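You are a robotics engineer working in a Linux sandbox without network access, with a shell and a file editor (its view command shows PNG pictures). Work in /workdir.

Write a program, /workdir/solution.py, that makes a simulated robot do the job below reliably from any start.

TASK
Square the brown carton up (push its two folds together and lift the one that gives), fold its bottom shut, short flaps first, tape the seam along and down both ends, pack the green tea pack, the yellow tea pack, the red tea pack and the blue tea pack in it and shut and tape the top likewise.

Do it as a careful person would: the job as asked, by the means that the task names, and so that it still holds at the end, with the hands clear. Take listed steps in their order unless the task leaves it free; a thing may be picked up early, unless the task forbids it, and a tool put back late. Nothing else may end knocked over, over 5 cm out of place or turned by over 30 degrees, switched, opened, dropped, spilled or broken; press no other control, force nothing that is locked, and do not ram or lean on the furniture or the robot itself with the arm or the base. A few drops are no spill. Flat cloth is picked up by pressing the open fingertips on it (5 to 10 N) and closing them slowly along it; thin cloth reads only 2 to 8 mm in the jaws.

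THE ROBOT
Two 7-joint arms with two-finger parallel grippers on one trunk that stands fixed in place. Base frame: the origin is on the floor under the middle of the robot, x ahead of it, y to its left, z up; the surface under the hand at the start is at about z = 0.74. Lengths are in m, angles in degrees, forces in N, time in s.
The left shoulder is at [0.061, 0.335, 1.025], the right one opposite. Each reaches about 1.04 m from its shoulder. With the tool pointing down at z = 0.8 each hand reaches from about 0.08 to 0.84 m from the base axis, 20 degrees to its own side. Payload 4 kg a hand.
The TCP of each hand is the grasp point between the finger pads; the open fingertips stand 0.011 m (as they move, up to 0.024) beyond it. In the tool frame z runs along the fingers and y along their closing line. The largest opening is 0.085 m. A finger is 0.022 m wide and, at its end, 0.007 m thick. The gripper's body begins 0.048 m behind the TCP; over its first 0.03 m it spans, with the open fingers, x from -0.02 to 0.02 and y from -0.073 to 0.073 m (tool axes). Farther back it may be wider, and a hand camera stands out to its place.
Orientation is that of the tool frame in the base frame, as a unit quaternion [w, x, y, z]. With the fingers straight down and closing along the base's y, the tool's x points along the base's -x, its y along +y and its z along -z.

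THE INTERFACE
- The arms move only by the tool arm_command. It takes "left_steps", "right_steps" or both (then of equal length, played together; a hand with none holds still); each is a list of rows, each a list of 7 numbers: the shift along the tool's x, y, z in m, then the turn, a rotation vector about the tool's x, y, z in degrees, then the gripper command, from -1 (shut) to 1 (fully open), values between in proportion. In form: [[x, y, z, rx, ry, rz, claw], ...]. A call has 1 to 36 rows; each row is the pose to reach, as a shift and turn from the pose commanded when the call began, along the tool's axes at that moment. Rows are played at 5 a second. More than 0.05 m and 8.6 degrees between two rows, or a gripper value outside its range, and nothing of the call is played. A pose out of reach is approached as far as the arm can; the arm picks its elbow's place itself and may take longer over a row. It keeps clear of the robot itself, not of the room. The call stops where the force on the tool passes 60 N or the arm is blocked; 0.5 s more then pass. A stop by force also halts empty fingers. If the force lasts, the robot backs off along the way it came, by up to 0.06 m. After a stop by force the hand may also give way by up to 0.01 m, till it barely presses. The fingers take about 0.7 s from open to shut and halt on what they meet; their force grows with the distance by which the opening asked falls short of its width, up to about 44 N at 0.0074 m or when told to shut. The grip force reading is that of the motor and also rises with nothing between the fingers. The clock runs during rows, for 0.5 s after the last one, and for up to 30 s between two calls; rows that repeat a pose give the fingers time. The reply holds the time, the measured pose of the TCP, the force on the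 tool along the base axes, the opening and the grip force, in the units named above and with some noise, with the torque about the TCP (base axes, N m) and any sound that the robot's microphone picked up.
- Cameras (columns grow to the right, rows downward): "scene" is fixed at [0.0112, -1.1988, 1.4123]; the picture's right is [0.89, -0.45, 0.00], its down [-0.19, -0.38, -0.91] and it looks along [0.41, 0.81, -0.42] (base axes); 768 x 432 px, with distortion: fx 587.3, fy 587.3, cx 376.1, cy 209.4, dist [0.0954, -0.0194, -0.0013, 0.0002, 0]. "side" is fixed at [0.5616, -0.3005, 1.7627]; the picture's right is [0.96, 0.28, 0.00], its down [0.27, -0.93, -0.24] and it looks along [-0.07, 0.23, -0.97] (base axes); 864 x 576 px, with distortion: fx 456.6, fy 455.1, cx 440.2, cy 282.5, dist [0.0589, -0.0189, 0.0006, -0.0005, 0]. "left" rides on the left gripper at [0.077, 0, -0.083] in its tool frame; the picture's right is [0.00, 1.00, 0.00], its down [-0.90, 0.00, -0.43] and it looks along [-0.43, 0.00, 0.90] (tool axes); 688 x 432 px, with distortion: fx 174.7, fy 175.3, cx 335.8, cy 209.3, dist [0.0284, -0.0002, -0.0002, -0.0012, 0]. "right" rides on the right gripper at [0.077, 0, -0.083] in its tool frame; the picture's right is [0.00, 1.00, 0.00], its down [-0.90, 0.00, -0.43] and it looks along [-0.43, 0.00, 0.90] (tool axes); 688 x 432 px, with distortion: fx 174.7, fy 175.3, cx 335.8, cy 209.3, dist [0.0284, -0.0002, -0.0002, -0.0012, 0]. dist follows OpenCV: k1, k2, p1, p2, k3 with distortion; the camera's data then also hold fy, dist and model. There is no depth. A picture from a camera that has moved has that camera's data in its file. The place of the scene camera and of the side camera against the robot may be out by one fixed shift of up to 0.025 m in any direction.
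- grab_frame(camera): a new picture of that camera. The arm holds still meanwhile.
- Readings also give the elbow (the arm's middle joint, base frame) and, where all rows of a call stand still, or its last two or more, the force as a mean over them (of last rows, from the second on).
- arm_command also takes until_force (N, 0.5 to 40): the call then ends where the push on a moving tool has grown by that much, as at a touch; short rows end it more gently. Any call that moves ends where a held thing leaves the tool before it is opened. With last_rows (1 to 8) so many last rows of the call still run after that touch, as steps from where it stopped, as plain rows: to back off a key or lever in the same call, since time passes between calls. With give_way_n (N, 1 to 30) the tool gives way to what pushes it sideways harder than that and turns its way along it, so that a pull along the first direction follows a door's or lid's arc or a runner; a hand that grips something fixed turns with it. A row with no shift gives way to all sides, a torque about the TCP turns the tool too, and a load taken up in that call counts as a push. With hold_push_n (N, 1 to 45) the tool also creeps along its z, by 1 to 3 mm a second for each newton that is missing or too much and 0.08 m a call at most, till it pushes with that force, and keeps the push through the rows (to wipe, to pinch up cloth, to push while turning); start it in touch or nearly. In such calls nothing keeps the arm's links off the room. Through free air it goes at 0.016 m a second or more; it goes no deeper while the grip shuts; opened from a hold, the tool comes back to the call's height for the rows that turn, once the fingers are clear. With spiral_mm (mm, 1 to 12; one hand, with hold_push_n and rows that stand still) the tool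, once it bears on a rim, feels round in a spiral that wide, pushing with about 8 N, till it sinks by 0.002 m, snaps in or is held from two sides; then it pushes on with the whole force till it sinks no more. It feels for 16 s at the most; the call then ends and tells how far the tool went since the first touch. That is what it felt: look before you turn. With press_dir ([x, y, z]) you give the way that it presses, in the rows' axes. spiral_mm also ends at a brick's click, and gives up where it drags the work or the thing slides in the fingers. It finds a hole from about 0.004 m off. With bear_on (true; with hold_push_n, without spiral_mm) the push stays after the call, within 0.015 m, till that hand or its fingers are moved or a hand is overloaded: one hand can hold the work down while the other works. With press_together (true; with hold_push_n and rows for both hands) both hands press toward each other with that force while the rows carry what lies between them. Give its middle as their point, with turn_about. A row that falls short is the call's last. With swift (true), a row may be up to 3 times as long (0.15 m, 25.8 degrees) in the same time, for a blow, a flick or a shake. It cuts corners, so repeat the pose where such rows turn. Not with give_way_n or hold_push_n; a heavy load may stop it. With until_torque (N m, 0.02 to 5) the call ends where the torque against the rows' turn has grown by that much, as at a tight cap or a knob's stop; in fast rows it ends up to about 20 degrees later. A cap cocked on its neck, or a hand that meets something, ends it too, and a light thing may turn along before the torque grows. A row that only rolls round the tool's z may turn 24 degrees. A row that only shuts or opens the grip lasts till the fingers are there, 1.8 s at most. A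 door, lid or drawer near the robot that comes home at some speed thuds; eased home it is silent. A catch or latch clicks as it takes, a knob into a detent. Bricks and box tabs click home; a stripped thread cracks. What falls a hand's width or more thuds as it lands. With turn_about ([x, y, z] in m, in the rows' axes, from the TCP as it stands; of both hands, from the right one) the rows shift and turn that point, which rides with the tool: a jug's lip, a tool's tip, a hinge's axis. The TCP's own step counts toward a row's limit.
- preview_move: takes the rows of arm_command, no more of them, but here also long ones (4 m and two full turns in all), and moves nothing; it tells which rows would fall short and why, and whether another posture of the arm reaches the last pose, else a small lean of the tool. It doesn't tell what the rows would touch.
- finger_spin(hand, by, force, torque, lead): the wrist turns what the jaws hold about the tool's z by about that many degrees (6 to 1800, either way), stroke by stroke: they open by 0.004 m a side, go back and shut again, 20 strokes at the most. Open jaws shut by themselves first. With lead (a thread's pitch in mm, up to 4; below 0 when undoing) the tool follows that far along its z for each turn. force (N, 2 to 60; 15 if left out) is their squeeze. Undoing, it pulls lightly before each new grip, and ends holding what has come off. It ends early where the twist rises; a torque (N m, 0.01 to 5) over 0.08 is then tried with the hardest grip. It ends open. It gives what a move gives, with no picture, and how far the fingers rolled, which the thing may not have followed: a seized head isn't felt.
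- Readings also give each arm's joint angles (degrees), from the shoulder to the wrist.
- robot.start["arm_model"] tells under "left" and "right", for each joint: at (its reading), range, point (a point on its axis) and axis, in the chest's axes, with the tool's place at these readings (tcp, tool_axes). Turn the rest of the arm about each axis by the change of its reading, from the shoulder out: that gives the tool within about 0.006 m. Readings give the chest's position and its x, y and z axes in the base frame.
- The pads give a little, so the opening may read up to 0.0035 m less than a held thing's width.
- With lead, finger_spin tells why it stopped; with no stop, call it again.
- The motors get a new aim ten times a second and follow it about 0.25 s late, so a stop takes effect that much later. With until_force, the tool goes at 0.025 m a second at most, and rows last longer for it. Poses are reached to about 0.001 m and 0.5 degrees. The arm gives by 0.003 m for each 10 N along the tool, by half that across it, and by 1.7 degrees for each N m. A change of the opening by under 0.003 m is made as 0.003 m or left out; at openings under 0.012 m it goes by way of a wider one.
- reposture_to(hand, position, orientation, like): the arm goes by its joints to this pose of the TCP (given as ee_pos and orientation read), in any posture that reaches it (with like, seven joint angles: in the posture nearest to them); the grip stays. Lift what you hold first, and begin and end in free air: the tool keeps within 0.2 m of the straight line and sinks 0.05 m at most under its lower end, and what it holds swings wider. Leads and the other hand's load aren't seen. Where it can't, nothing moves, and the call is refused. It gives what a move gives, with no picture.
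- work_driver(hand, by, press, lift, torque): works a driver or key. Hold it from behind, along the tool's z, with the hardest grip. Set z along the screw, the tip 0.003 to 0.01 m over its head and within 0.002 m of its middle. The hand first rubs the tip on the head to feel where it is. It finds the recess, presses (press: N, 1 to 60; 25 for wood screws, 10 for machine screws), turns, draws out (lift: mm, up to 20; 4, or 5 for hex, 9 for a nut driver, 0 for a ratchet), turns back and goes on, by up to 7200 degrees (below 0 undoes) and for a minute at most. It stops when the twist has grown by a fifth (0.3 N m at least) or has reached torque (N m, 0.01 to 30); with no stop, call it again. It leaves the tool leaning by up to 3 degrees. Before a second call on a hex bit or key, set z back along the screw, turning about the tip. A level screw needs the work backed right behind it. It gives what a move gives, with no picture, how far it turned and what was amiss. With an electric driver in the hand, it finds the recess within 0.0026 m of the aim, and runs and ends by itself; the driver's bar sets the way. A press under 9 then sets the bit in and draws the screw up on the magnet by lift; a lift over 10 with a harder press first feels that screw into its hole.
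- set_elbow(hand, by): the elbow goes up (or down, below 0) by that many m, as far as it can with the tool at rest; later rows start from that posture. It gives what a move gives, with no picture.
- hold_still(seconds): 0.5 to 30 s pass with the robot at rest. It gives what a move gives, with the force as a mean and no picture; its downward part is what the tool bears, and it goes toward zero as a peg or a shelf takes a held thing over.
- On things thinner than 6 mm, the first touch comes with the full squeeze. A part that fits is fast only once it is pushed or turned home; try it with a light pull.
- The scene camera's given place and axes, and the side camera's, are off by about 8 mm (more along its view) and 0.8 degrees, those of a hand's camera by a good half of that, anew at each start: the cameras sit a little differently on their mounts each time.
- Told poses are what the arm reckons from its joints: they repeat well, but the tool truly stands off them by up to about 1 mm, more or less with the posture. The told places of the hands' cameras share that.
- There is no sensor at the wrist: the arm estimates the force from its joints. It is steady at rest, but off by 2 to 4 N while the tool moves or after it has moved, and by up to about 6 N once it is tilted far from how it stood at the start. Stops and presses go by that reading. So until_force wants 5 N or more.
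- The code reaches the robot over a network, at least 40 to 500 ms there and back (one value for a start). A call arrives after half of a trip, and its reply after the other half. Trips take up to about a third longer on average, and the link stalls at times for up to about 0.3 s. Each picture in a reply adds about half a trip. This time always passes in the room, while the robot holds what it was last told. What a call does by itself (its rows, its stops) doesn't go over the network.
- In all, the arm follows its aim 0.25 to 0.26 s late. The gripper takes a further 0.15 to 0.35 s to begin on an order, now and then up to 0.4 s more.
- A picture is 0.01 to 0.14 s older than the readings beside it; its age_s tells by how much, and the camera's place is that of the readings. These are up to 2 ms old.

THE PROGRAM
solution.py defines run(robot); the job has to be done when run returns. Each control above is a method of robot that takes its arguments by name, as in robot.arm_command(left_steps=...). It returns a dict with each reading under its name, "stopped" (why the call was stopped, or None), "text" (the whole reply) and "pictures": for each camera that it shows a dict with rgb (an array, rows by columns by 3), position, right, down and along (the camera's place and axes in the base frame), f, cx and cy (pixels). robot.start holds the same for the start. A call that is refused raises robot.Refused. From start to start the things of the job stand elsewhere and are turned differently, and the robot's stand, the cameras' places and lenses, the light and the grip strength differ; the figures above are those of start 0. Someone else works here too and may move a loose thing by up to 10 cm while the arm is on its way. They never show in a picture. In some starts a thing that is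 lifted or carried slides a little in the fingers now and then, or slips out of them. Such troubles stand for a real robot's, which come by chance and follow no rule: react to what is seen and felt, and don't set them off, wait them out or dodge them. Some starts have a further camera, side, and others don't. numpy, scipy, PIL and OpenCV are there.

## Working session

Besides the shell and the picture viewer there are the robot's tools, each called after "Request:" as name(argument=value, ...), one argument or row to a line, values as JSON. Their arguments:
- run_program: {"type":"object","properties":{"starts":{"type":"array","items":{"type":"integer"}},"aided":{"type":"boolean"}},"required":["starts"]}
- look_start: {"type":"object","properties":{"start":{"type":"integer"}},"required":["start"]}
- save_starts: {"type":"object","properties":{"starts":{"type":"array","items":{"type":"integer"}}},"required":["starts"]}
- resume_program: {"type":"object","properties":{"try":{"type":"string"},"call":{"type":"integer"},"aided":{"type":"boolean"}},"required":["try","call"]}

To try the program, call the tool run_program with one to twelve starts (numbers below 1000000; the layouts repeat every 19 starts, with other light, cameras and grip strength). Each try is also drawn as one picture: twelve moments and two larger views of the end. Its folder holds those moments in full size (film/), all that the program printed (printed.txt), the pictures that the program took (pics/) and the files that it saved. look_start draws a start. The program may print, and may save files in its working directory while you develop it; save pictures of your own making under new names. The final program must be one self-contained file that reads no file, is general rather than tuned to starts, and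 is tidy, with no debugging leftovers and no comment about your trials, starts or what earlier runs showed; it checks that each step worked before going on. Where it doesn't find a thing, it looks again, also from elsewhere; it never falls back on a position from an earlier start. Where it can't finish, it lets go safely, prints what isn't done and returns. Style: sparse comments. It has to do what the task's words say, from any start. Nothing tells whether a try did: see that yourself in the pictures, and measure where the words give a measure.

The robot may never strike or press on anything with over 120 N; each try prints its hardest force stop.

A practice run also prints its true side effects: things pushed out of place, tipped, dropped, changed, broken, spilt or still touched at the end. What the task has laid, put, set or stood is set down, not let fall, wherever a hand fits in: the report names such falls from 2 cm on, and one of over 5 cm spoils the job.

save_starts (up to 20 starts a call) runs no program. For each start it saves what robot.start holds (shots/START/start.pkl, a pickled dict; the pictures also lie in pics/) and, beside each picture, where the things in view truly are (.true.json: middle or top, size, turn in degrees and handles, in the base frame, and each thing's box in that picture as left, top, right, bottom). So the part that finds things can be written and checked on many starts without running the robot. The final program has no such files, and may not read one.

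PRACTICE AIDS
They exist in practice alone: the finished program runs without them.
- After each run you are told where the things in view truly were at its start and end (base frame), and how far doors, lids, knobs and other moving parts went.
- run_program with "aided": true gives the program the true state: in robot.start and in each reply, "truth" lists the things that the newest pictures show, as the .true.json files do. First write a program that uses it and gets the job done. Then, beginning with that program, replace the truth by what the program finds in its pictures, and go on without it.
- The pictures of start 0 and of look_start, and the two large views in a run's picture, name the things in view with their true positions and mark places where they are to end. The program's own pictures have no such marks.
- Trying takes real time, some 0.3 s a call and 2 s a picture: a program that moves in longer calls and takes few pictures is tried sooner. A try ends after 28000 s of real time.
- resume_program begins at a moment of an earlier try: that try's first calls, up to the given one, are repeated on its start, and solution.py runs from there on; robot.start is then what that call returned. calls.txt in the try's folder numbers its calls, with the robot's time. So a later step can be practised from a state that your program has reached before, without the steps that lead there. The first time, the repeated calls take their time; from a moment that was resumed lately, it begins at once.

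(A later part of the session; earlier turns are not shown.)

```bash
cd /workdir && cat src/kin.py src/arms.py src/cam.py src/eyes.py
```

```text
def skew(a):
    return np.array([[0, -a[2], a[1]], [a[2], 0, -a[0]], [-a[1], a[0], 0]])


class Chain:
    """Kinematics of one arm, from the model that the robot gives."""

    def __init__(self, model, chest):
        self.zero = np.radians(model["at"])
        self.low, self.high = np.radians(np.array(model["range"])).T
        self.points = carry(chest, model["point"])
        self.axes = np.array([unit(chest[:3, :3] @ a) for a in model["axis"]])
        self.k = np.array([skew(a) for a in self.axes])
        self.kk = self.k @ self.k
        axes = Rot.from_matrix(np.array(model["tool_axes"]).T).as_matrix()
        self.tool = chest @ pose(model["tcp"], axes)

    def forward(self, q):
        d = q - self.zero
        steps = np.eye(3) + np.sin(d)[:, None, None] * self.k + (1 - np.cos(d))[:, None, None] * self.kk
        rot, off = np.eye(3), np.zeros(3)
        points, axes = np.empty((7, 3)), np.empty((7, 3))
        for i in range(7):
            points[i], axes[i] = rot @ self.points[i] + off, rot @ self.axes[i]
            rot = rot @ steps[i]
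            off = points[i] - rot @ self.points[i]
        return pose(off, rot) @ self.tool, points, axes

    def solve(self, T, q, rounds=30, free=False):
        """Joints near q that reach T, and how far they miss it."""
        q = np.array(q, float)
        for _ in range(rounds):
            at, points, axes = self.forward(q)
            err = np.r_[T[:3, 3] - at[:3, 3], 0.3 * rotvec(T[:3, :3] @ at[:3, :3].T)]
            miss = np.linalg.norm(err)
            if miss < 2e-4:
                break
            J = np.vstack([np.cross(axes, at[:3, 3] - points).T, 0.3 * axes.T])
            dq = J.T @ np.linalg.solve(J @ J.T + 4e-4 * np.eye(6), err)
            q = q + dq * min(1, 0.4 / (np.abs(dq).max() + 1e-9))
            if not free:
                q = np.clip(q, self.low, self.high)
        return q, miss

    def margin(self, q):
        """Degrees left to the nearest joint stop; an elbow that is low or near the trunk counts alike."""
        elbow = self.forward(q)[1][3]
        return min(math.degrees(min((q - self.low).min(), (self.high - q).min())),
                   200 * (np.linalg.norm(elbow[:2]) - 0.13), 200 * (elbow[2] - TABLE - 0.2))

    def follow(self, path, q):
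        """The joints at the end of a path and the least margin on it, below zero if it falls short."""
        least = 180.0
        for T in path:
            q, miss = self.solve(T, q, 8)
            least = min(least, self.margin(q) if miss < 1e-3 else -1000 * miss)
        return q, least

    def eased(self, T):
        """T with the hand leant toward the shoulder as far as an easy reach needs."""
        shoulder = self.points[1]
        upper, fore = (np.linalg.norm(self.points[i + 2] - self.points[i]) for i in (1, 3))
        for _ in range(10):
            out = T[:3, 3] - 0.31 * T[:3, 2] - shoulder
            far = np.linalg.norm(out)
            bend = math.degrees(math.acos(np.clip((far ** 2 + fore ** 2 - upper ** 2) / (2 * far * fore), -1, 1)))
            if far < 0.7 and unit(turn(np.cross(Z, out), bend) @ out) @ T[:3, 2] > cosd(103):
                break
            T = pose(T[:3, 3], turn(np.cross(T[:3, 2], T[:3, 3] - shoulder), 5) @ T[:3, :3])
        return T

    def postures(self, T, q):
        """Joint sets that reach T, with the elbow swung round and the wrist both ways."""
        found = []
        out = math.atan2(*(T[:3, 3] - 0.31 * T[:3, 2] - self.points[1])[1::-1]) * self.axes[0][2]
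        for seed in (q, [out, 0.6, 0, 1.5, 0, 1, 0], [out, 0.6, 0, 1.5, 1.5, 1, 1.5], [out, 0.6, 0, 1.5, -1.5, 1, -1.5]):
            first, miss = self.solve(T, seed, 40, free=True)
            if miss < 1e-3 and first[3] > 0:
                break
        else:
            return []
        for sense in (1, -1):
            now, way = first, None
            for _ in range(14):
                now, miss = self.solve(T, now, 4, free=True)
                at, points, axes = self.forward(now)
                if way is not None or sense > 0:
                    upright = now if now[1] > 0 else now * (1, -1, 1, 1, 1, 1, 1) + vec(1, 0, 1, 0, 0, 0, 0) * math.pi
                    for c in (upright, upright * (1, 1, 1, 1, 1, -1, 1) + vec(0, 0, 0, 0, 1, 0, 1) * math.pi):
                        c = (c + math.pi) % (2 * math.pi) - math.pi
                        if miss < 1e-3 and self.margin(c) > 0:
                            found.append(c)
                null = np.linalg.svd(np.vstack([np.cross(axes, at[:3, 3] - points).T, axes.T]))[2][-1]
                way = null * (sense if way is None else np.sign(null @ way))
                now = now + 0.35 * way
        return found


def swing(A, B, extra=0):
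    """Poses from A to B; the roll about the fingers takes that many more full turns."""
    tip = np.cross(A[:3, 2], B[:3, 2])
    lean = math.atan2(np.linalg.norm(tip), A[:3, 2] @ B[:3, 2])
    tip = tip / (np.linalg.norm(tip) + 1e-12) * lean
    rest = (Rot.from_rotvec(tip).as_matrix() @ A[:3, :3]).T @ B[:3, :3]
    roll = math.degrees(math.atan2(rest[1, 0], rest[0, 0])) + 360 * extra
    n = max(1, math.ceil(math.hypot(roll, math.degrees(lean)) / 8.4), math.ceil(apart(A, B)[0] / 0.048))
    return [pose(A[:3, 3] * (1 - t) + B[:3, 3] * t,
                 Rot.from_rotvec(tip * t).as_matrix() @ A[:3, :3] @ turn(Z, roll * t))
            for t in np.arange(1, n + 1) / n]


def stepped(way, shift=0.05, angle=12):
    """The poses of a way after its first, with more put between them."""
    out = []
    for A, B in zip(way, way[1:]):
        d, a = apart(A, B)
        n = max(1, math.ceil(d / shift), math.ceil(a / angle))
        out += [blend(A, B, (k + 1) / n) for k in range(n)]
    return out


def tip(gap):
    """How far the fingertips stand beyond the TCP."""
    return float(np.interp(gap, (0, 0.02, 0.05, 0.075, OPEN), (0.024, 0.0238, 0.0205, 0.0144, 0.011)))


def raised(T, z):
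    return shifted(T, max(0, z - T[2, 3]) * Z)


def worth(margin):
    return min(margin, 12 + 0.1 * margin)


class Arms:
    """Moves the hands along poses that are given in the base frame."""

    def __init__(self, robot):
        self.robot, self.last = robot, robot.start
        chest = pose(self.last["chest position"], np.array(self.last["chest axes"]).T)
        self.chain = {h: Chain(self.last["arm_model"][h], chest) for h in (L, R)}
        self.aim = {h: self.at(h) for h in (L, R)}
        self.opening = {L: OPEN, R: OPEN}
        self.heard = ""

    def at(self, h):
        w, x, y, z = self.last[h + "_orientation"]
        return pose(self.last[h + "_ee_pos"], Rot.from_quat([x, y, z, w]).as_matrix())

    def force(self, h):
        return vec(*self.last[h + "_wrist_force"])

    def gap(self, h):
        return self.last[h + "_finger_gap"]

    def joints(self, h):
        return np.radians(self.last[h + "_joint angles"])

    def above(self, h, T, z):
        return self.chain[h].eased(raised(T, z))

    def wait(self, seconds):
        self.last = self.robot.hold_still(seconds=seconds)

    def row(self, h, T):
        step = inv(self.aim[h]) @ T
        claw = np.clip(2 * self.opening[h] / OPEN - 1, -1, 1)
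        return [float(v) for v in (*step[:3, 3], *np.degrees(rotvec(step[:3, :3])), claw)]

    def move(self, ways, speed=0.2, spin=40, **options):
        """Takes the hands together through their poses; true if it ended early at a touch."""
        ways = {h: [self.aim[h]] + (w if isinstance(w, list) else [w]) for h, w in ways.items()}
        rows = []
        for i in range(min(len(w) for w in ways.values()) - 1):
            far = np.max([apart(w[i], w[i + 1]) for w in ways.values()], 0)
            n = max(1, math.ceil(5 * max(far[0] / speed, far[1] / spin) - 1e-6))
            rows += [{h: blend(w[i], w[i + 1], (k + 1) / n) for h, w in ways.items()} for k in range(n)]
        while rows:
            part = rows[:36]
            steps = {h + "_steps": [self.row(h, r[h]) for r in part] for h in part[0]}
            self.last = self.robot.arm_command(**steps, **options)
            why, text = self.last["stopped"] or "", self.last["text"]
            self.heard += "".join(re.findall("heard.*", text))
            wanted = self.aim | part[-1]
            self.aim = {h: self.at(h) if why or h + " hand out of reach" in text else T for h, T in wanted.items()}
            if "as was asked" in why:
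                return True
            if "left the tool" in why:
                # Also told when a push merely ends, so the grip is checked by the steps themselves.
                rest = rows[int(re.search(r"\d+", why).group()) - 1:] or rows[-1:]
                return self.move({h: [r.get(h, T) for r in rest] for h, T in wanted.items()}, speed, spin, **options)
            if why or apart_most(self.aim, wanted) > 0.01:
                raise Trouble(why or "a pose was out of reach")
            rows = rows[36:]
        return False

    def grip(self, gaps):
        self.opening.update(gaps)
        self.move({h: self.aim[h] for h in gaps})

    def posture(self, h, way):
        """A posture that follows the way, not needlessly far from the present one, and its margin."""
        chain, path, now = self.chain[h], way[:1] + stepped(way), self.joints(h)
        best = -1e9, -1e9, now
        for q in chain.postures(way[0], now):
            cost = np.abs(q - now).max() + 5 * (q[5] * now[5] < -0.8)
            if worth(chain.margin(q)) - cost > best[0]:
                margin = chain.follow(path, q)[1]
                best = max(best, (worth(margin) - cost, margin, q), key=lambda b: b[0])
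        return best[1:]

    def begin(self, ways, gaps=None, free=TABLE + 0.35):
        """Brings each hand to the start of its way, in a posture that can follow all of it."""
        paths = {}
        for h, way in ways.items():
            options = [swing(self.aim[h], way[0], extra) for extra in (0, 1, -1)]
            margins = [self.chain[h].follow(p + stepped(way), self.joints(h))[1] for p in options]
            paths[h] = options[int(np.argmax(margins))]
            if max(margins) < 7:
                high = self.above(h, way[0], free)
                margin, q = self.posture(h, [high] + way)
                if margin > max(margins) + 2:
                    self.move({h: self.above(h, self.aim[h], free)})
                    x, y, z, w = Rot.from_matrix(high[:3, :3]).as_quat()
                    self.last = self.robot.reposture_to(hand=h, position=high[:3, 3].tolist(),
                                                        orientation=[w, x, y, z], like=np.degrees(q).tolist())
                    self.aim[h] = self.at(h) if self.last["stopped"] else high
                    paths[h] = swing(self.aim[h], way[0])
        n = max(len(p) for p in paths.values())
        self.opening.update(gaps or {})
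        self.move({h: p + p[-1:] * (n - len(p)) for h, p in paths.items()}, 0.249, 42.9)


def apart_most(poses, others):
    """The largest miss between like-named poses, with a degree counted as 3 mm."""
    return max(np.dot(apart(poses[h], T), (1, 0.003)) for h, T in others.items())


class View:
    """One picture with its camera."""

    def __init__(self, pic):
        self.rgb = np.asarray(pic["rgb"], np.uint8)
        axes = np.column_stack([pic["right"], pic["down"], pic["along"]])
        self.T = pose(pic["position"], Rot.from_matrix(axes).as_matrix())
        self.f = vec(pic["f"], pic.get("fy", pic["f"]))
        self.c = vec(pic["cx"], pic["cy"])
        self.dist = np.array(pic.get("dist", np.zeros(5)), float)

    def pixels(self, pts):
        q = (np.asarray(pts, float) - self.T[:3, 3]) @ self.T[:3, :3]
        depth = np.maximum(q[..., 2], 1e-4)
        x, y = q[..., 0] / depth, q[..., 1] / depth
        k1, k2, p1, p2, k3 = self.dist
        rr = np.minimum(x * x + y * y, 1.3 * np.sum((self.c / self.f) ** 2))
        grow = 1 + rr * (k1 + rr * (k2 + rr * k3))
        u = x * grow + 2 * p1 * x * y + p2 * (rr + 2 * x * x)
        v = y * grow + p1 * (rr + 2 * y * y) + 2 * p2 * x * y
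        out = np.stack([u, v], -1) * self.f + self.c
        out[(q[..., 2] < 0.005) | (x * x + y * y > rr)] = -1000
        return out

    def rays(self, px):
        K = np.array([[self.f[0], 0, self.c[0]], [0, self.f[1], self.c[1]], [0, 0, 1]])
        xy = cv2.undistortPoints(np.asarray(px, float).reshape(-1, 1, 2), K, self.dist)[:, 0]
        return np.column_stack([xy, np.ones(len(xy))]) @ self.T[:3, :3].T

    def on_level(self, px, z):
        rays = self.rays(px)
        return self.T[:3, 3] + rays * ((z - self.T[2, 3]) / rays[:, 2:])

    def sample(self, pts, image=None):
        px = self.pixels(pts).astype(np.float32)
        return cv2.remap(self.rgb if image is None else image, px[..., 0], px[..., 1], cv2.INTER_LINEAR)


class Eyes:
    """The two hand cameras."""

    def __init__(self, robot, arms):
        self.robot, self.arms = robot, arms
        self.mount = {L: np.eye(4), R: np.eye(4)}

    def look(self, *hands):
        views = []
        for h in hands:
            view = View(self.robot.grab_frame(camera=h)["pictures"][h])
            view.hand, view.T = h, view.T @ self.mount[h]
            views.append(view)
        return views
```

```bash
cd /workdir && cat src/job.py
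```

```text
GUN_GRIP = pose((-0.19, 0.031, 0), turn(Y, -13) @ aim(-Z, X))
WORK_YAW = -98


def leaning(to, deg, camera=1):
    """Fingers down, the hand leaning toward `to`, with its camera on the upper side (1) or under (-1)."""
    return turn(np.cross(Z, to), deg) @ aim(-Z, -camera * unit(to))


def pushing(i, angle, height, rot, finger, half, along=0.0):
    """The tool pose whose fingertip, of half sizes `half`, holds flap i at that angle."""
    F = flap_frame(i, angle)
    out = CARD / 2 + np.abs(F[:3, 0] @ rot[:, :2]) @ half
    return tool_at(carry(F, (out, along, height)), rot, finger)


def taping(x, z, lean, push=(0, 0)):
    """The tool pose that has the gun's roller at x, z over the seam, pushing with that force."""
    rot = turn(Y, -lean) @ np.column_stack([-Z, X, -Y])
    T = pose((x, 0, z), rot) @ GUN_GRIP
    force, lever = vec(push[0], 0, push[1]), vec(x, 0, z) - T[:3, 3]
    return shifted(T, 0.0008 * force + 0.04 * np.cross(np.cross(lever, force), lever))


class Job:
    def __init__(self, robot):
        self.arms = Arms(robot)
        self.eyes = Eyes(robot, self.arms)
        self.box = self.gun = self.room = None
        self.packs = {}

    def high(self):
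        """A height at which the hands pass over the carton."""
        return max(TABLE + 0.2, self.box.middle()[2, 3] + (0.14 if self.box.lying else 0.18))

    def framed(self, h, way):
        """The way with a pose over its start and one over its end."""
        return [self.arms.above(h, way[0], self.high()), *way, self.arms.above(h, way[-1], self.high())]

    def hover(self, ways, gaps=None):
        self.arms.begin({h: self.framed(h, w) for h, w in ways.items()}, gaps)

    def rise(self, *hands):
        self.arms.move({h: self.arms.above(h, self.arms.aim[h], self.high()) for h in hands or (L, R)})

    def approach(self, plan, gaps):
        """Hovers over the ways that `plan` gives for the carton, till a look finds it still there."""
        for _ in range(4):
            before = self.box
            self.hover(plan(), gaps)
            self.find_box()
            if np.dot(apart(before.middle(), self.box.middle()), (1, 0.003)) < 0.04:
                return plan()
        raise Trouble("the carton does not stay in one place")

    def easiest(self, h, ways):
        margins = []
        for way in ways:
            margins.append(self.arms.posture(h, self.framed(h, way))[0])
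            if margins[-1] > 12:
                break
        return ways[int(np.argmax(margins))]

    def park(self, h):
        side = dict(SIDES)[h]
        self.arms.begin({h: [pose((0.42, -0.42 * side, TABLE + 0.32), aim(-Z, X))]})

    def survey(self):
        views = []
        for x, y, z, spin, ahead, inward in ((0.47, 0.18, 0.35, 0, 0, 0), (0.45, 0.22, 0.3, 80, 0.1, 0.6),
                                             (0.48, 0.3, 0.35, 170, 0.45, 0), (0.44, 0.22, 0.3, 225, 0, 0),
                                             (0.48, 0.14, 0.3, 160, 0.4, 0.2)):
            self.arms.begin({h: [pose((x, -0.15 - s * y, TABLE + z),
                                      aim((ahead, s * inward, -1), turn(Z, -s * spin) @ -X))] for h, s in SIDES})
            views += self.eyes.look(L, R)
        self.learn(views)

    def lay_out(self):
        """Slides the flat carton to where both hands have room at its folds."""
        def plan():
            goal = self.box.but(**self.room.flat_place()).middle()
            return {h: [blend(self.box.middle(), goal, t) @ tool_at((0.12 * s, 0, 0.004), leaning(s * X, 15), (0, 0, 0.016))
                        for t in np.linspace(0, 1, 6)] for h, s in SIDES}
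        ways = self.approach(plan, {L: 0.075, R: 0.075})
        self.arms.move({h: shifted(w[0], 0.015 * Z) for h, w in ways.items()})
        self.arms.move({h: [shifted(T, -0.006 * Z) for T in w] for h, w in ways.items()}, 0.05, 20)
        self.rise()

    def open_up(self):
        """Pushes the folds together and lifts the right one, which gives."""
        def plan():
            C = self.front_wall()
            ways = {L: [], R: []}
            for a, over in ((2, -0.014), (2, 0.02), (5, 0.022), (8, 0.022), (12, 0.018), (18, 0.01), (30, 0.005), (40, 0.004)):
                slide, bulge = 0.13 * (1 - cosd(a)), CARD * sind(a)
                spots = {L: (slide - LONG / 2 - bulge + over, 0, 0.0015),
                         R: (slide + LONG / 2 + WIDE * cosd(a) + 0.002 - over, 0, 0.002 + WIDE * (sind(a) - sind(2)))}
                for (h, s), lean in zip(SIDES, (7, -16)):
                    ways[h].append(C @ tool_at(spots[h], leaning(s * X, lean), (0.011, 0, tip(0.075))))
            return ways
        ways = self.approach(plan, {L: 0.075, R: 0.075})
        self.arms.move({h: w[0] for h, w in ways.items()})
        self.arms.move({h: w[1:] for h, w in ways.items()}, 0.05)
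        along = self.box.middle()[:3, 0]
        self.arms.move({R: shifted(ways[R][-1], 0.045 * along - 0.028 * Z)}, 0.05)
        self.arms.move({L: shifted(ways[L][-1], -0.012 * along)})
        self.rise()
        self.box = self.box.but(x=self.box.x + 0.03 * along[0], y=self.box.y + 0.03 * along[1], wall=12)

    def front_wall(self):
        """The middle of the wall on which the carton lies, on the table."""
        return level(self.box.x, self.box.y, TABLE, self.box.yaw) @ pose((-WIDE / 2 * cosd(self.box.wall), 0, 0))

    def square_up(self):
        """Pushes the raised fold on past the square, since the card springs back."""
        def plan():
            C, first = self.front_wall(), self.box.wall
            self.slide = float(np.clip(carry(inv(C), self.room.work_place())[0] + 0.04, 0, 0.16))
            ways = {L: [], R: []}
            for a, off in [(first - 2, 0.016)] + [(a, 0) for a in np.linspace(first, 97, 18)]:
                slide = self.slide * np.interp(a, (max(first, 25), max(first + 1, 85)), (0, 1))
                x = slide - LONG / 2 - CARD * sind(a) + np.interp(a, (15, 50), (0.008, 0.004)) * (not off) - off
                lean = np.interp(a, (30, 90), (0, 50))
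                x += min(0.022 * sind(lean) * cosd(a) / sind(a), 0.012)
                ways[L].append(C @ tool_at((x, 0, 0.003 + 0.022 * sind(lean)), leaning(-X, lean), (0.011, 0, tip(0.075))))
                ways[R].append(C @ on_top(slide + off, a, 0.002))
            return ways

        def on_top(slide, a, above):
            rot = turn(Y, np.interp(a, (95, 125), (20, -3))) @ aim(-Z, Y)
            spot = slide + LONG / 2 + WIDE * cosd(a) - 0.051, 0, 2 * CARD + WIDE * sind(a) + above
            return tool_at(spot, rot, (0, -0.025, tip(0.05)))
        ways = self.approach(plan, {L: 0.075, R: 0.05})
        C = self.front_wall()
        self.arms.move({h: w[0] for h, w in ways.items()})
        self.arms.move({h: w[1:] for h, w in ways.items()}, 0.06)
        self.arms.move({R: C @ on_top(self.slide, 97, -0.004)}, 0.05)
        self.arms.move({L: [shifted(ways[L][-1], C[:3, :3] @ d) for d in (vec(-0.02, 0, 0.02), vec(-0.09, 0, 0.2))]})
        self.arms.move({R: [C @ on_top(self.slide, a, -0.004) for a in np.arange(100, 138, 2.5)]}, 0.05)
        self.arms.wait(8)
        self.arms.move({R: [C @ on_top(self.slide, a, 0) for a in range(130, 84, -5)]}, 0.06)
        x, y, _ = carry(C, (self.slide, 0, 0))
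        self.box = self.box.but(x=x, y=y, wall=88)
        self.rise()

    def squeeze(self, frames, half, holds):
        """Both hands' ways that press the walls at +-half along x and follow the frames."""
        ways = {}
        for h, s in SIDES:
            options = []
            for spot, tilt, lean, camera in holds[h]:
                rot = turn(X, lean) @ leaning(s * X, tilt, camera)
                steps = [(frames[0], 0.035), (frames[0], 0.012)] + [(F, -0.007) for F in frames] + [(frames[-1], 0.025)]
                options.append([F @ tool_at(spot + s * (half + CARD / 2 + out) * X, rot, (0.011 * camera, 0, tip(0.06)))
                                for F, out in steps])
            ways[h] = self.easiest(h, options)
        return ways

    def handle(self, plan, goal):
        ways = self.approach(plan, {L: 0.06, R: 0.06})
        self.arms.move({h: w[:2] for h, w in ways.items()})
        self.arms.move({h: w[2] for h, w in ways.items()}, 0.03)
        self.arms.move({h: w[3:-1] for h, w in ways.items()}, 0.08, 30)
        self.arms.move({h: w[-1] for h, w in ways.items()}, 0.04)
        self.box = goal
        self.rise()

    def roll(self):
        """Rolls the carton a quarter turn away from the robot."""
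        x, y, _ = self.room.work_place()
        goal = self.box.but(x=x, y=y, yaw=WORK_YAW, lying=False)
        if not self.box.lying:
            goal = goal.but(yaw=WORK_YAW, lying=True, sealed=True, flaps=(0, 0, 0, 0))

        def plan():
            A, B = self.box.middle(), goal.middle()
            out, under = B[2, 3] - TABLE, A[2, 3] - TABLE
            frames = [A]
            for a in range(0, 91, 6):
                F = blend(A, B, a / 90) @ pose(rot=turn(X, -a))
                F[2, 3] = TABLE + under * cosd(a) + out * sind(a) + 0.01
                frames.append(F)
            frames.append(shifted(frames[-1], -0.009 * Z))
            spot = vec(0, -0.01, 0.02) if self.box.lying else vec(0, -0.02, 0.01)
            return self.squeeze(frames, HALF[0], dict.fromkeys((L, R), [(spot, 58, 50, 1), (spot, 66, 50, 1), (spot, 58, 35, 1)]))
        self.handle(plan, goal)

    def swivel(self, x, y, yaw):
        """Turns the carton on the table by its long walls."""
        goal = self.box.but(x=x, y=y, yaw=yaw)

        def plan():
            A, B = (b.middle() @ level(0, 0, 0, 90) for b in (self.box, goal))
            lift = 0.005 * (not self.box.sealed) * Z
            frames = [A] + [shifted(blend(A, B, t), lift) for t in np.linspace(0, 1, 12)] + [B]
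            return self.squeeze(frames, HALF[1], {L: [(0.015 * Z, 28, -22, 1)], R: [(0.015 * Z, 15, 5, -1)]})
        self.handle(plan, goal)

    def fold(self):
        """Folds the short flaps, then the long ones over them."""
        arms = self.arms
        low, upright = leaning(-X, 65), aim(-Z, Y)

        def left(a):
            height = 0.036 / sind(max(a, 43))
            return self.box.middle() @ pushing(0, a, height, low, (0, 0, tip(0)), (0.011, 0.007), -0.02)

        def right(a):
            return self.box.middle() @ pushing(1, a, 0.056, upright, (0, 0.046, tip(OPEN)), (0.011, 0.0035), 0.02)

        def pinch(a, back=0.0):
            turned = flap_frame(2, a) @ inv(flap_frame(2, 0))
            return self.box.middle() @ turned @ tool_at((-0.083, -HALF[1], HINGE[1] + 0.052), low, (0, 0, back))

        def far(a):
            height = np.interp(a, (20, 90), (0.056, 0.036))
            return self.box.middle() @ pushing(3, a, height, upright, (0, 0, tip(OPEN)), (0.011, 0))

        self.approach(lambda: {L: [left(-25), left(90), pinch(0, 0.06), pinch(0), pinch(66)],
                               R: [right(-25), right(90), far(-20), far(88)]}, {L: 0, R: OPEN})
        arms.move({L: left(-25), R: right(-25)})
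        angles = [(a, a) for a in range(-15, 46, 10)] + [(a, 45) for a in (55, 65, 75, 85)] + [(90, a) for a in range(52, 93, 10)]
        arms.move({L: [left(a) for a, _ in angles], R: [right(a) for _, a in angles]}, 0.05)
        arms.move({L: left(90) @ pose((0.005, 0, -0.06))})
        arms.opening[L] = 0.035
        arms.move({L: [pinch(0, 0.065), pinch(0)]}, 0.1)
        arms.grip({L: 0})
        arms.move({L: [pinch(a) for a in (3, 6, 9, 12, *range(18, 67, 6))]})
        over = self.box.middle()[2, 3] + HINGE[1] + FLAP[1] + 0.025
        arms.move({R: [raised(right(90), over), raised(far(-20), over), far(-20)]})
        arms.move({R: [far(a) for a in range(-12, 89, 10)]}, 0.05)
        arms.move({L: [pinch(a) for a in (59, 52, 45, 38)]})
        arms.grip({L: 0.028})
        arms.move({L: pinch(38, 0.06)}, 0.08)
        arms.move({R: [far(a) for a in (70, 55, 40, 25)]}, 0.08)
        self.box = self.box.but(flaps=(86, 86, 36, 42))
        self.rise()

    def gun_way(self, ready):
        """From where the gun lies to the pose in which it is held ready."""
        grip = self.gun @ GUN_GRIP
        lift = shifted(grip, 0.1 * Z)
        return [grip, lift, pose((0.38, ready[1, 3] - 0.06, TABLE + 0.22), blend(lift, ready, 0.6)[:3, :3]), ready]

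    def take_gun(self, use):
        arms = self.arms
        for _ in range(4):
            before, way = self.gun, self.gun_way(use[0])
            back = way[0] @ pose((0, 0, -0.12))
            arms.begin({R: [arms.above(R, back, self.high()), back] + way + use + way[::-1]}, {R: 0.06})
            arms.move({R: back})
            self.find_gun()
            if np.dot(apart(before, self.gun), (1, 0.003)) < 0.03:
                break
        way = self.gun_way(use[0])
        arms.move({R: [way[0] @ pose((0, 0, -0.05)), way[0]]}, 0.15)
        arms.grip({R: 0})
        arms.move({R: way[1:]})

    def lay_gun(self):
        arms = self.arms
        grip, *way = self.gun_way(arms.aim[R])
        arms.move({R: way[::-1] + [shifted(grip, 0.012 * Z)]})
        arms.move({R: shifted(grip, -0.004 * Z)}, until_force=7)
        arms.grip({R: 0.06})
        arms.move({R: grip @ pose((0, 0, -0.08))})
        self.rise(R)

    def tape(self):
        """Runs one strip up the far wall, along the seam and down the near wall."""
        arms = self.arms
        wall, top = HALF[0] + CARD / 2 + ROLLER, LID + ROLLER
        start = [shifted(taping(0.03, 0.03, 25), -0.13 * Y), shifted(taping(0.06, 0.08, 15), -0.11 * Y),
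                 taping(0.1, 0.085, 10), taping(wall + 0.015, 0.075, 8), taping(wall + 0.012, 0, -2)]
        first = [taping(wall, z, -2, (-8.5, 0)) for z in (0, 0.02, 0.04, 0.055, top + 0.01)]
        first += [taping(0.095, top + 0.005, -2), taping(0.09, top, -2, (0, -8)), taping(0.045, top, -6, (0, -8)),
                  taping(0.0, top, -10, (0, -8))]
        second = [taping(-0.04, top, 15, (0, -8)), taping(-0.09, top, 48, (0, -8))]
        last = [taping(-wall + ROLLER * (1 - sind(a)), LID + ROLLER * cosd(a), 48, (9 * sind(a), -8 * cosd(a)))
                for a in (0, 30, 60, 90)] + [taping(-wall, z, 48, (9, 0)) for z in (0.035, 0.018, 0)]
        cut = [taping(-wall, 0, 25, (5, 0)), taping(-wall - 0.02, 0.005, 28),
               shifted(taping(-wall - 0.02, 0.03, 25), -0.13 * Y), start[0]]

        def seam(way):
            return [self.box.middle() @ level(0, 0, 0, 180) @ T for T in way]

        def hold(z):
            return seam([tool_at((-0.08, 0, LID + z), leaning(-X, 12, -1), (0.011, 0, tip(0.075)))])[0]

        def brace(z, out=0.0):
            return seam([tool_at((0.02, 0.045 + out, LID + z), leaning(Y, 45), (-0.011, 0, tip(0.075)))])[0]

        self.approach(lambda: {L: [hold(0), hold(0.05), brace(0.05, 0.06), brace(0)]}, {L: 0.075})
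        arms.move({L: hold(0.06)})
        arms.move({L: hold(-0.018)}, 0.05)
        self.take_gun(seam(start + first + second + last + cut))
        arms.move({R: seam(start)})
        arms.move({R: seam(first)}, 0.04)
        arms.move({L: hold(0.03)}, 0.06)
        arms.move({L: [shifted(hold(0.05), -0.14 * self.box.middle()[:3, 1]), brace(0.05, 0.1)]})
        arms.move({R: seam(second)}, 0.05, 20)
        arms.move({L: [brace(0.05), brace(0.01)]})
        arms.move({L: brace(-0.012)}, 0.04)
        arms.move({R: seam(last)}, 0.03)
        arms.move({R: seam(cut)}, 0.08, 20)
        self.box = self.box.but(flaps=(90, 90, 90, 90))
        self.rise(L)
        self.lay_gun()
        self.inspect()

    def inspect(self):
        B = self.box.middle()
        self.arms.begin({L: [B @ pose((-0.12, -0.05, LID + 0.08), aim((0, 0.3, -1), -X))],
                         R: [B @ pose((0.12, 0.05, LID + 0.08), aim((0, -0.2, -1), X))]}, {L: OPEN, R: OPEN})
        self.eyes.look(L, R)

    def pick(self, h, colour, goal):
        """Takes a pack by its top, in a posture from which the hand gets to the goal."""
        arms = self.arms
        for _ in range(4):
            before = self.packs[colour].top()
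            ways = [[before @ pose(rot=aim(-Z, s * Y))] for s in (1, -1)]
            way = self.easiest(h, [w + [arms.above(h, T, self.high()) for T in (w[0], goal)] + [goal] for w in ways])
            self.hover({h: way}, {h: OPEN})
            arms.move({h: shifted(way[0], 0.05 * Z)})
            self.find_pack(h, colour)
            if np.dot(apart(before, self.packs[colour].top()), (1, 0.001)) < 0.02:
                break
            self.rise(h)
        grip = self.packs[colour].top() @ inv(before) @ way[0]
        arms.move({h: [shifted(grip, 0.025 * Z), grip]}, 0.1)
        arms.grip({h: PACK[0] - 0.0035})
        arms.move({h: arms.above(h, grip, TABLE + 0.19)})

    def set_down(self, h, T):
        arms = self.arms
        arms.move({h: shifted(T, 0.014 * Z)}, 0.15)
        arms.move({h: shifted(T, -0.002 * Z)}, 0.015, until_force=6)
        arms.grip({h: 0.082})
        arms.move({h: shifted(T, 0.035 * Z)})

    def stow(self, colour, row, end):
        arms = self.arms

        def slot(x, z=0.0):
            return self.box.middle() @ pose((x, 0.031 * row, PACK[2] + 2 * CARD - LID + z), aim(-Z, -row * Y))

        pack = self.packs[colour]
        if math.dist((pack.x, pack.y), arms.chain[R].points[1][:2]) > 0.68:
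            x, y, _ = self.room.work_place()
            nearer = Pack(x - 0.03, y + 0.19, 0)
            T = nearer.top() @ pose(rot=aim(-Z, Y))
            self.park(R)
            self.pick(L, colour, T)
            arms.begin({L: [raised(T, TABLE + 0.19), T]})
            self.set_down(L, T)
            self.packs[colour] = nearer
            self.rise(L)
        self.park(L)
        self.pick(R, colour, slot(0.028 * end))
        arms.move({R: arms.above(R, arms.aim[R], TABLE + 0.28)})
        arms.begin({R: [slot(0.028 * end, 0.195), slot(0.028 * end)]})
        self.find_box(R)
        arms.move({R: [slot(0.028 * end, 0.195)]})
        self.set_down(R, slot(0.028 * end))
        if end < 0:
            arms.opening[R] = 0
            arms.move({R: [slot(0.028, 0.035)]}, 0.05)
            arms.move({R: [slot(0.028, 0.003), slot(-0.018, 0.003), slot(-0.005, 0.003)]}, 0.06)
        self.rise(R)

    def fill(self):
        for k, colour in enumerate(COLOURS):
            self.stow(colour, (1, -1)[k // 2], (-1, 1)[k % 2])

    def to_tape(self):
        self.swivel(*self.room.tape_place())

    def to_roll(self):
        self.swivel(*self.room.work_place()[:2], WORK_YAW)

    def steps(self):
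        return [self.survey, self.lay_out, self.open_up, self.square_up, self.roll, self.fold, self.to_tape, self.tape,
                self.to_roll, self.roll, self.roll, self.fill, self.fold, self.to_tape, self.tape]
```

```bash
cd /workdir && cat dev/wrap.py lib.py
```

```text
# ---------------- development wrapper ----------------
import pickle, base64, builtins, traceback, time, sys
_log = open('log.txt', 'w', buffering=1)
def log(*a, **k):
    builtins.print(*a, **k, file=_log)
np.set_printoptions(precision=4, suppress=True, linewidth=170)

def true_box(truth, guess):
    t = {x["name"]: x for x in truth}
    walls = [x["now"] if "back" not in k else 180 - x["now"] for k, x in t.items() if k.endswith("wall")]
    if not walls:
        return None
    th = walls[0]
    u, n = vec(cosd(th), sind(th), 0), vec(sind(th), -cosd(th), 0)
    mid = {"front": -0.07 * u - Y * CARD / 2, "back": 0.07 * u + Y * CARD / 2, "left": -0.1 * X - n * CARD / 2, "right": 0.1 * X + n * CARD / 2}
    A, B, ang = [], [], {}
    for k, x in t.items():
        w = k.split()
        if k == "brown carton":
            A.append(mid["front"]); B.append(x["centre"])
        elif k.endswith("wall"):
            A.append(mid[w[2]]); B.append(x["centre"])
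        elif k.endswith("flap"):
            A.append(mid[w[2]] + Z * HINGE[w[2] not in (L, R)] * (-1 if w[3] == "top" else 1)); B.append(x["pivot"]); ang[w[2], w[3]] = x["now"]
    A, B = np.array(A), np.array(B)
    if len(A) < 4:
        return None
    rot = Rot.align_vectors(B - B.mean(0), A - A.mean(0))[0].as_matrix()
    T = pose(B.mean(0) - rot @ A.mean(0), rot)
    names = [(s, "top") for s in ("left", "right", "back", "front")] if guess.sealed else [(s, "bottom") for s in ("left", "right", "front", "back")]
    b = guess.but(x=T[0, 3], y=T[1, 3], yaw=guess.yaw + wrap(bearing(T[:3, 0]) - guess.yaw), wall=180 - th if guess.sealed else th, flaps=tuple(ang.get(k, f) for k, f in zip(names, guess.flaps)))
    b.off = apart(b.frame(), T @ pose(rot=turn(X, 180 * guess.sealed)))
    b.other = [v for k, v in ang.items() if k not in names]
    return b

def say_box(b):
    if b is None:
        return "-"
    s = "%.3f %.3f y%.1f w%.1f f[%s]" % (b.x, b.y, b.yaw, b.wall, " ".join("%.0f" % f for f in b.flaps))
    if hasattr(b, "off"):
        if b.off[0] > 0.002 or b.off[1] > 1.5:
            s += " off %.0fmm %.0fd" % (1000 * b.off[0], b.off[1])
        if any(abs(v - 90 * b.sealed) > 4 for v in b.other):
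            s += " other %s" % np.round(b.other)
    return s

class Spy:
    def __init__(self, robot, calls):
        self.robot, self.calls, self.start, self.Refused = robot, calls, dict(robot.start), robot.Refused
        self.truth, self.job, self.shots = [], None, []
    def __getattr__(self, name):
        def call(**k):
            r = getattr(self.robot, name)(**k)
            self.calls += 1
            if self.calls > DEV.get("stop", 9999):
                raise SystemError("stop")
            arms = self.job.arms
            f, where = sys._getframe(1), ""
            while f and not where:
                if f.f_locals.get("self") is self.job and f.f_code.co_name not in ("hover", "rise", "move"):
                    where = "%s:%d" % (f.f_code.co_name, f.f_lineno - f.f_code.co_firstlineno)
                f = f.f_back
            if name == "grab_frame":
                self.truth += r.get("truth") or []
                p = dict(r["pictures"][k["camera"]], truth=r.get("truth"), cam=k["camera"], step=self.step,
                         joints={h: arms.joints(h) for h in (L, R)}, hands={h: arms.at(h) for h in (L, R)}, gaps={h: arms.gap(h) for h in (L, R)},
                         guess=self.job.box and dataclasses.asdict(self.job.box), gun=self.job.gun, mount=self.job.eyes.mount.get(k["camera"]))
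                pickle.dump(p, open("v%03d.pkl" % self.calls, "wb"))
                return r
            s = "%d [%.0f] %s" % (self.calls, r["clock"], where + ("" if name == "arm_command" else " " + name))
            for h in (L, R):
                if h + "_steps" in k or k.get("hand") == h or name == "hold_still":
                    e = ""
                    if h + "_steps" in k:
                        e = 1000 * (np.array(r[h + "_ee_pos"]) - carry(arms.aim[h], k[h + "_steps"][-1][:3]))
                        e = "e%d,%d,%d " % tuple(e.round()) if np.abs(e).max() > 1.5 else ""
                    s += " %s:%sF%d,%d,%d g%.1f" % (h[0].upper(), e, *np.round(r[h + "_wrist_force"]), 1000 * r[h + "_finger_gap"])
                    m = arms.chain[h].margin(np.radians(r[h + "_joint angles"]))
                    s += " m%d" % m if m < 6 else ""
            if r.get("truth") and self.job.box:
                s += " | " + say_box(true_box(r["truth"], self.job.box))
            for l in r["text"].split("\n"):
                if not l.startswith(("left_", "right_", "chest", "clock", "stops so")) and "allow a turn" not in l and l.strip():
                    s += " >" + l[:130]
            log(s)
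            if "thud" in r["text"] and DEV.get("aid"):
                raise SystemError("thud")
            return r
        return call

class TrueRoom:
    def __init__(s, edge, packs): s.edge, s.packs = edge, packs
    def flat_place(s): return dict(x=max(0.41, s.edge + 0.14), y=s.packs - 0.22, yaw=-95)
    def work_place(s): return vec(max(0.43, s.edge + 0.12), s.packs - 0.25, TABLE)
    def tape_place(s):
        x, y = max(s.edge + 0.13, 0.39), min(s.packs - 0.15, -0.2)
        return x, y, bearing((x - 0.057, y + 0.335)) + np.interp(math.hypot(x - .057, y + .335), (.33, .52), (9, -10)) - 180

def true_gun(truth):
    for t in truth:
        if t["name"].endswith("tape gun"):
            return level(*t["centre"][:2], 0.769, t["yaw"]) @ pose((0.141, -0.049, 0))

def true_packs(truth):
    return list({tuple(t["centre"]): Pack(*t["centre"][:2], t["yaw"]) for t in truth if t["name"].endswith("tea pack")}.values())

class Aided(Job):
    def learn(self, views):
        spy = self.arms.robot
        self.box = true_box(spy.truth, Box(0, 0, -90))
        self.gun = true_gun(spy.truth)
        self.packs = dict(zip(COLOURS, true_packs(spy.truth)))
        self.room = TrueRoom(DEV["edge"], min(t["centre"][1] for t in spy.truth if t["name"].endswith("tea pack")) - 0.04)
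        log("room", vars(self.room), "gun", self.gun[:3, 3])
    def find_pack(self, h, colour):
        spy = self.arms.robot
        spy.truth = []
        self.eyes.look(h)
        old = self.packs[colour]
        p = self.packs[colour] = min(true_packs(spy.truth), key=lambda p: math.hypot(p.x - old.x, p.y - old.y))
        p.yaw = old.yaw + wrap(p.yaw - old.yaw, 180)
    def find_box(self, *hands):
        spy = self.arms.robot
        spy.truth = []
        self.eyes.look(*hands or (L, R))
        self.box = (true_box(spy.truth, self.box) or self.box).but()
    def find_gun(self):
        spy = self.arms.robot
        spy.truth = []
        self.eyes.look(R)
        g = true_gun(spy.truth)
        self.gun = self.gun if g is None else g

def freeze(job):
    d = {k: v for k, v in vars(job).items() if k not in ("arms", "eyes", "box", "room", "packs")}
    return dict(d=d, packs={c: dataclasses.asdict(p) for c, p in job.packs.items()}, box=job.box and dataclasses.asdict(job.box), room=job.room and (type(job.room).__name__, vars(job.room)),
                aim=job.arms.aim, opening=job.arms.opening, eyes={k: v for k, v in vars(job.eyes).items() if k not in ("arms", "robot")},
                model=job.arms.robot.start["arm_model"], calls=job.arms.robot.calls)

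def run(robot):
    state = pickle.loads(base64.b64decode(DEV["state"])) if DEV.get("state") else None
    spy = Spy(robot, state["calls"] if state else 0)
    if state:
        spy.start["arm_model"] = state["model"]
    job = spy.job = (Aided if DEV.get("aid") else Job)(spy)
    if state:
        vars(job).update(state["d"]); vars(job.eyes).update(state["eyes"])
        job.box, job.arms.aim, job.arms.opening = Box(**state["box"]), state["aim"], state["opening"]
        job.packs = {c: Pack(**p) for c, p in state.get("packs", {}).items()}
        job.room = object.__new__(globals()[state["room"][0]]); vars(job.room).update(state["room"][1])
    steps = job.steps()
    if DEV.get("fine"):
        whole = job.arms.move
        def move(ways, speed=0.2, *a, **k):
            if speed > DEV["fine"] or not all(isinstance(w, list) for w in ways.values()):
                return whole(ways, speed, *a, **k)
            for i in range(min(map(len, ways.values()))):
                whole({h: w[i] for h, w in ways.items()}, speed, *a, **k)
        job.arms.move = move
    if DEV.get("probe"):
        spy.calls, spy.step = DEV["probe"], "probe"
        try:
            probe(job)
        except Exception:
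            log(traceback.format_exc()[-500:])
        return
    for i in range(DEV.get("first", 0), len(steps)):
        pickle.dump(freeze(job), open("state%02d.pkl" % i, "wb"))
        if i > DEV.get("last", 99):
            break
        spy.step = "%d %s" % (i, steps[i].__name__)
        log("==", spy.step, "cpu %.0f" % time.process_time())
        try:
            steps[i]()
        except Exception:
            log(traceback.format_exc()[-500:])
            break
import glob, os, pickle, json
for _f in ['base','kin','cam']:
    exec(open(f'/workdir/src/{_f}.py').read())
np.set_printoptions(precision=4, suppress=True, linewidth=170)
from PIL import Image, ImageDraw
def load(f): return pickle.load(open(f,'rb'))
def plane(v,F,x0,x1,y0,y1,res):
    xs=np.arange(x0,x1,res); ys=np.arange(y1,y0,-res)
    g=np.stack([*np.meshgrid(xs,ys),np.zeros((len(ys),len(xs)))],-1)
    return v.sample(carry(F,g))
def grid(im,x0,x1,y0,y1,res,step=0.01):
    im=im.copy()
    for x in np.arange(np.ceil(x0/step),x1/step):
        for y in np.arange(np.ceil(y0/step),y1/step):
            big=(x%5==0 and y%5==0)
            cv2.circle(im,(int(round((x*step-x0)/res)),int(round((y1-y*step)/res))),2 if big else 1,(0,255,255) if big else (255,255,255),-1)
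            if big: cv2.putText(im,f'{x*step*1000:.0f},{y*step*1000:.0f}',(int((x*step-x0)/res)+3,int((y1-y*step)/res)-3),0,0.35,(0,255,255))
    return im
def save(im,f='/workdir/tmp/a.png'): Image.fromarray(np.clip(im,0,255).astype(np.uint8)).save(f)
_d=load('/workdir/shots/0/start.pkl')
CH={h:Chain(_d['arm_model'][h],pose(_d['chest position'])) for h in (L,R)}
Q0={h:np.radians(_d[h+'_joint angles']) for h in (L,R)}
def sind(a): return math.sin(math.radians(a))
def cosd(a): return math.cos(math.radians(a))
def tool_at(point, rot, local): return pose(np.array(point) - rot @ np.array(local), rot)
def bestq(h,path):
    best=(-1,None)
    for q in CH[h].postures(path[0],Q0[h]):
        if CH[h].margin(q)<=best[0]: continue
        e,w,m=CH[h].follow(path,q)
        if w<1e-3 and m>best[0]: best=(m,q)
    return best
def leaning(to, deg, cam=1):
    to = unit(to)
    return turn(np.cross(Z, to), deg) @ aim(-Z, -cam * to)
def gun_at(p, way, lean):
    side = np.cross(-Z, -way)
    return pose(p, turn(np.cross(Z, way), lean) @ np.column_stack([-Z, -way, side]))
HAND=np.array([(0,s*.045,0,.012) for s in (1,-1)]+[(0,s*.053,-.045,.021) for s in (1,-1)]+[(0,s*.035,-.07,.022) for s in (1,-1)]+[(.06,s*.028,-.16,.025) for s in (1,-1)]+[(0,0,-.075,.03),(0,0,-.11,.042),(0,0,-.15,.042),(0,0,-.19,.04),(0,0,-.23,.04),(0,0,-.27,.045),(0,0,-.31,.055),(.083,0,-.097,.022),(-.045,0,-.115,.027)])
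GUN=np.array([(-.275,.031,0,.028),(-.23,.031,0,.025),(-.185,.031,0,.025),(-.1,.057,0,.058),(-.04,.01,0,.03),(0,0,0,.027)])
def put(T,S): return np.column_stack([carry(T,S[:,:3]),S[:,3]])
def balls(h,q):
    T,p,a=CH[h].forward(q)
    t=np.linspace(0,1,6)[1:-1,None]
    arm=np.vstack([np.c_[p[1]+(p[3]-p[1])*t,[.05]*4],np.c_[p[3]+(p[5]-p[3])*t,[.045]*4],[[*p[1],.07],[*p[3],.07],[*p[0],.05]]])
    return np.vstack([put(T,HAND),arm])
def gapof(A,B):
    return (np.linalg.norm(A[:,None,:3]-B[None,:,:3],axis=2)-A[:,None,3]-B[None,:,3]).min()
def track(h,path,q):
    out=[]
    for T in path:
        q,m=CH[h].solve(T,q,8)
        if m>1e-3: return None
        out.append(q)
    return out
def stretch(h,T):
    return np.linalg.norm(T[:3,3]-0.31*T[:3,2]-CH[h].points[1])
exec(open('/workdir/src/box.py').read())
def ends(f,res=0.0005):
    p=load(f); v=View(p); B=Box(**p['guess']).frame(); s=1 if carry(inv(B),v.T[:3,3])[0]>0 else -1
    F=B@pose((s*0.1035,0,0),np.column_stack([s*Y,Z,s*X]))
    return plane(v,F,-.085,.085,-.06,.07,res)
```

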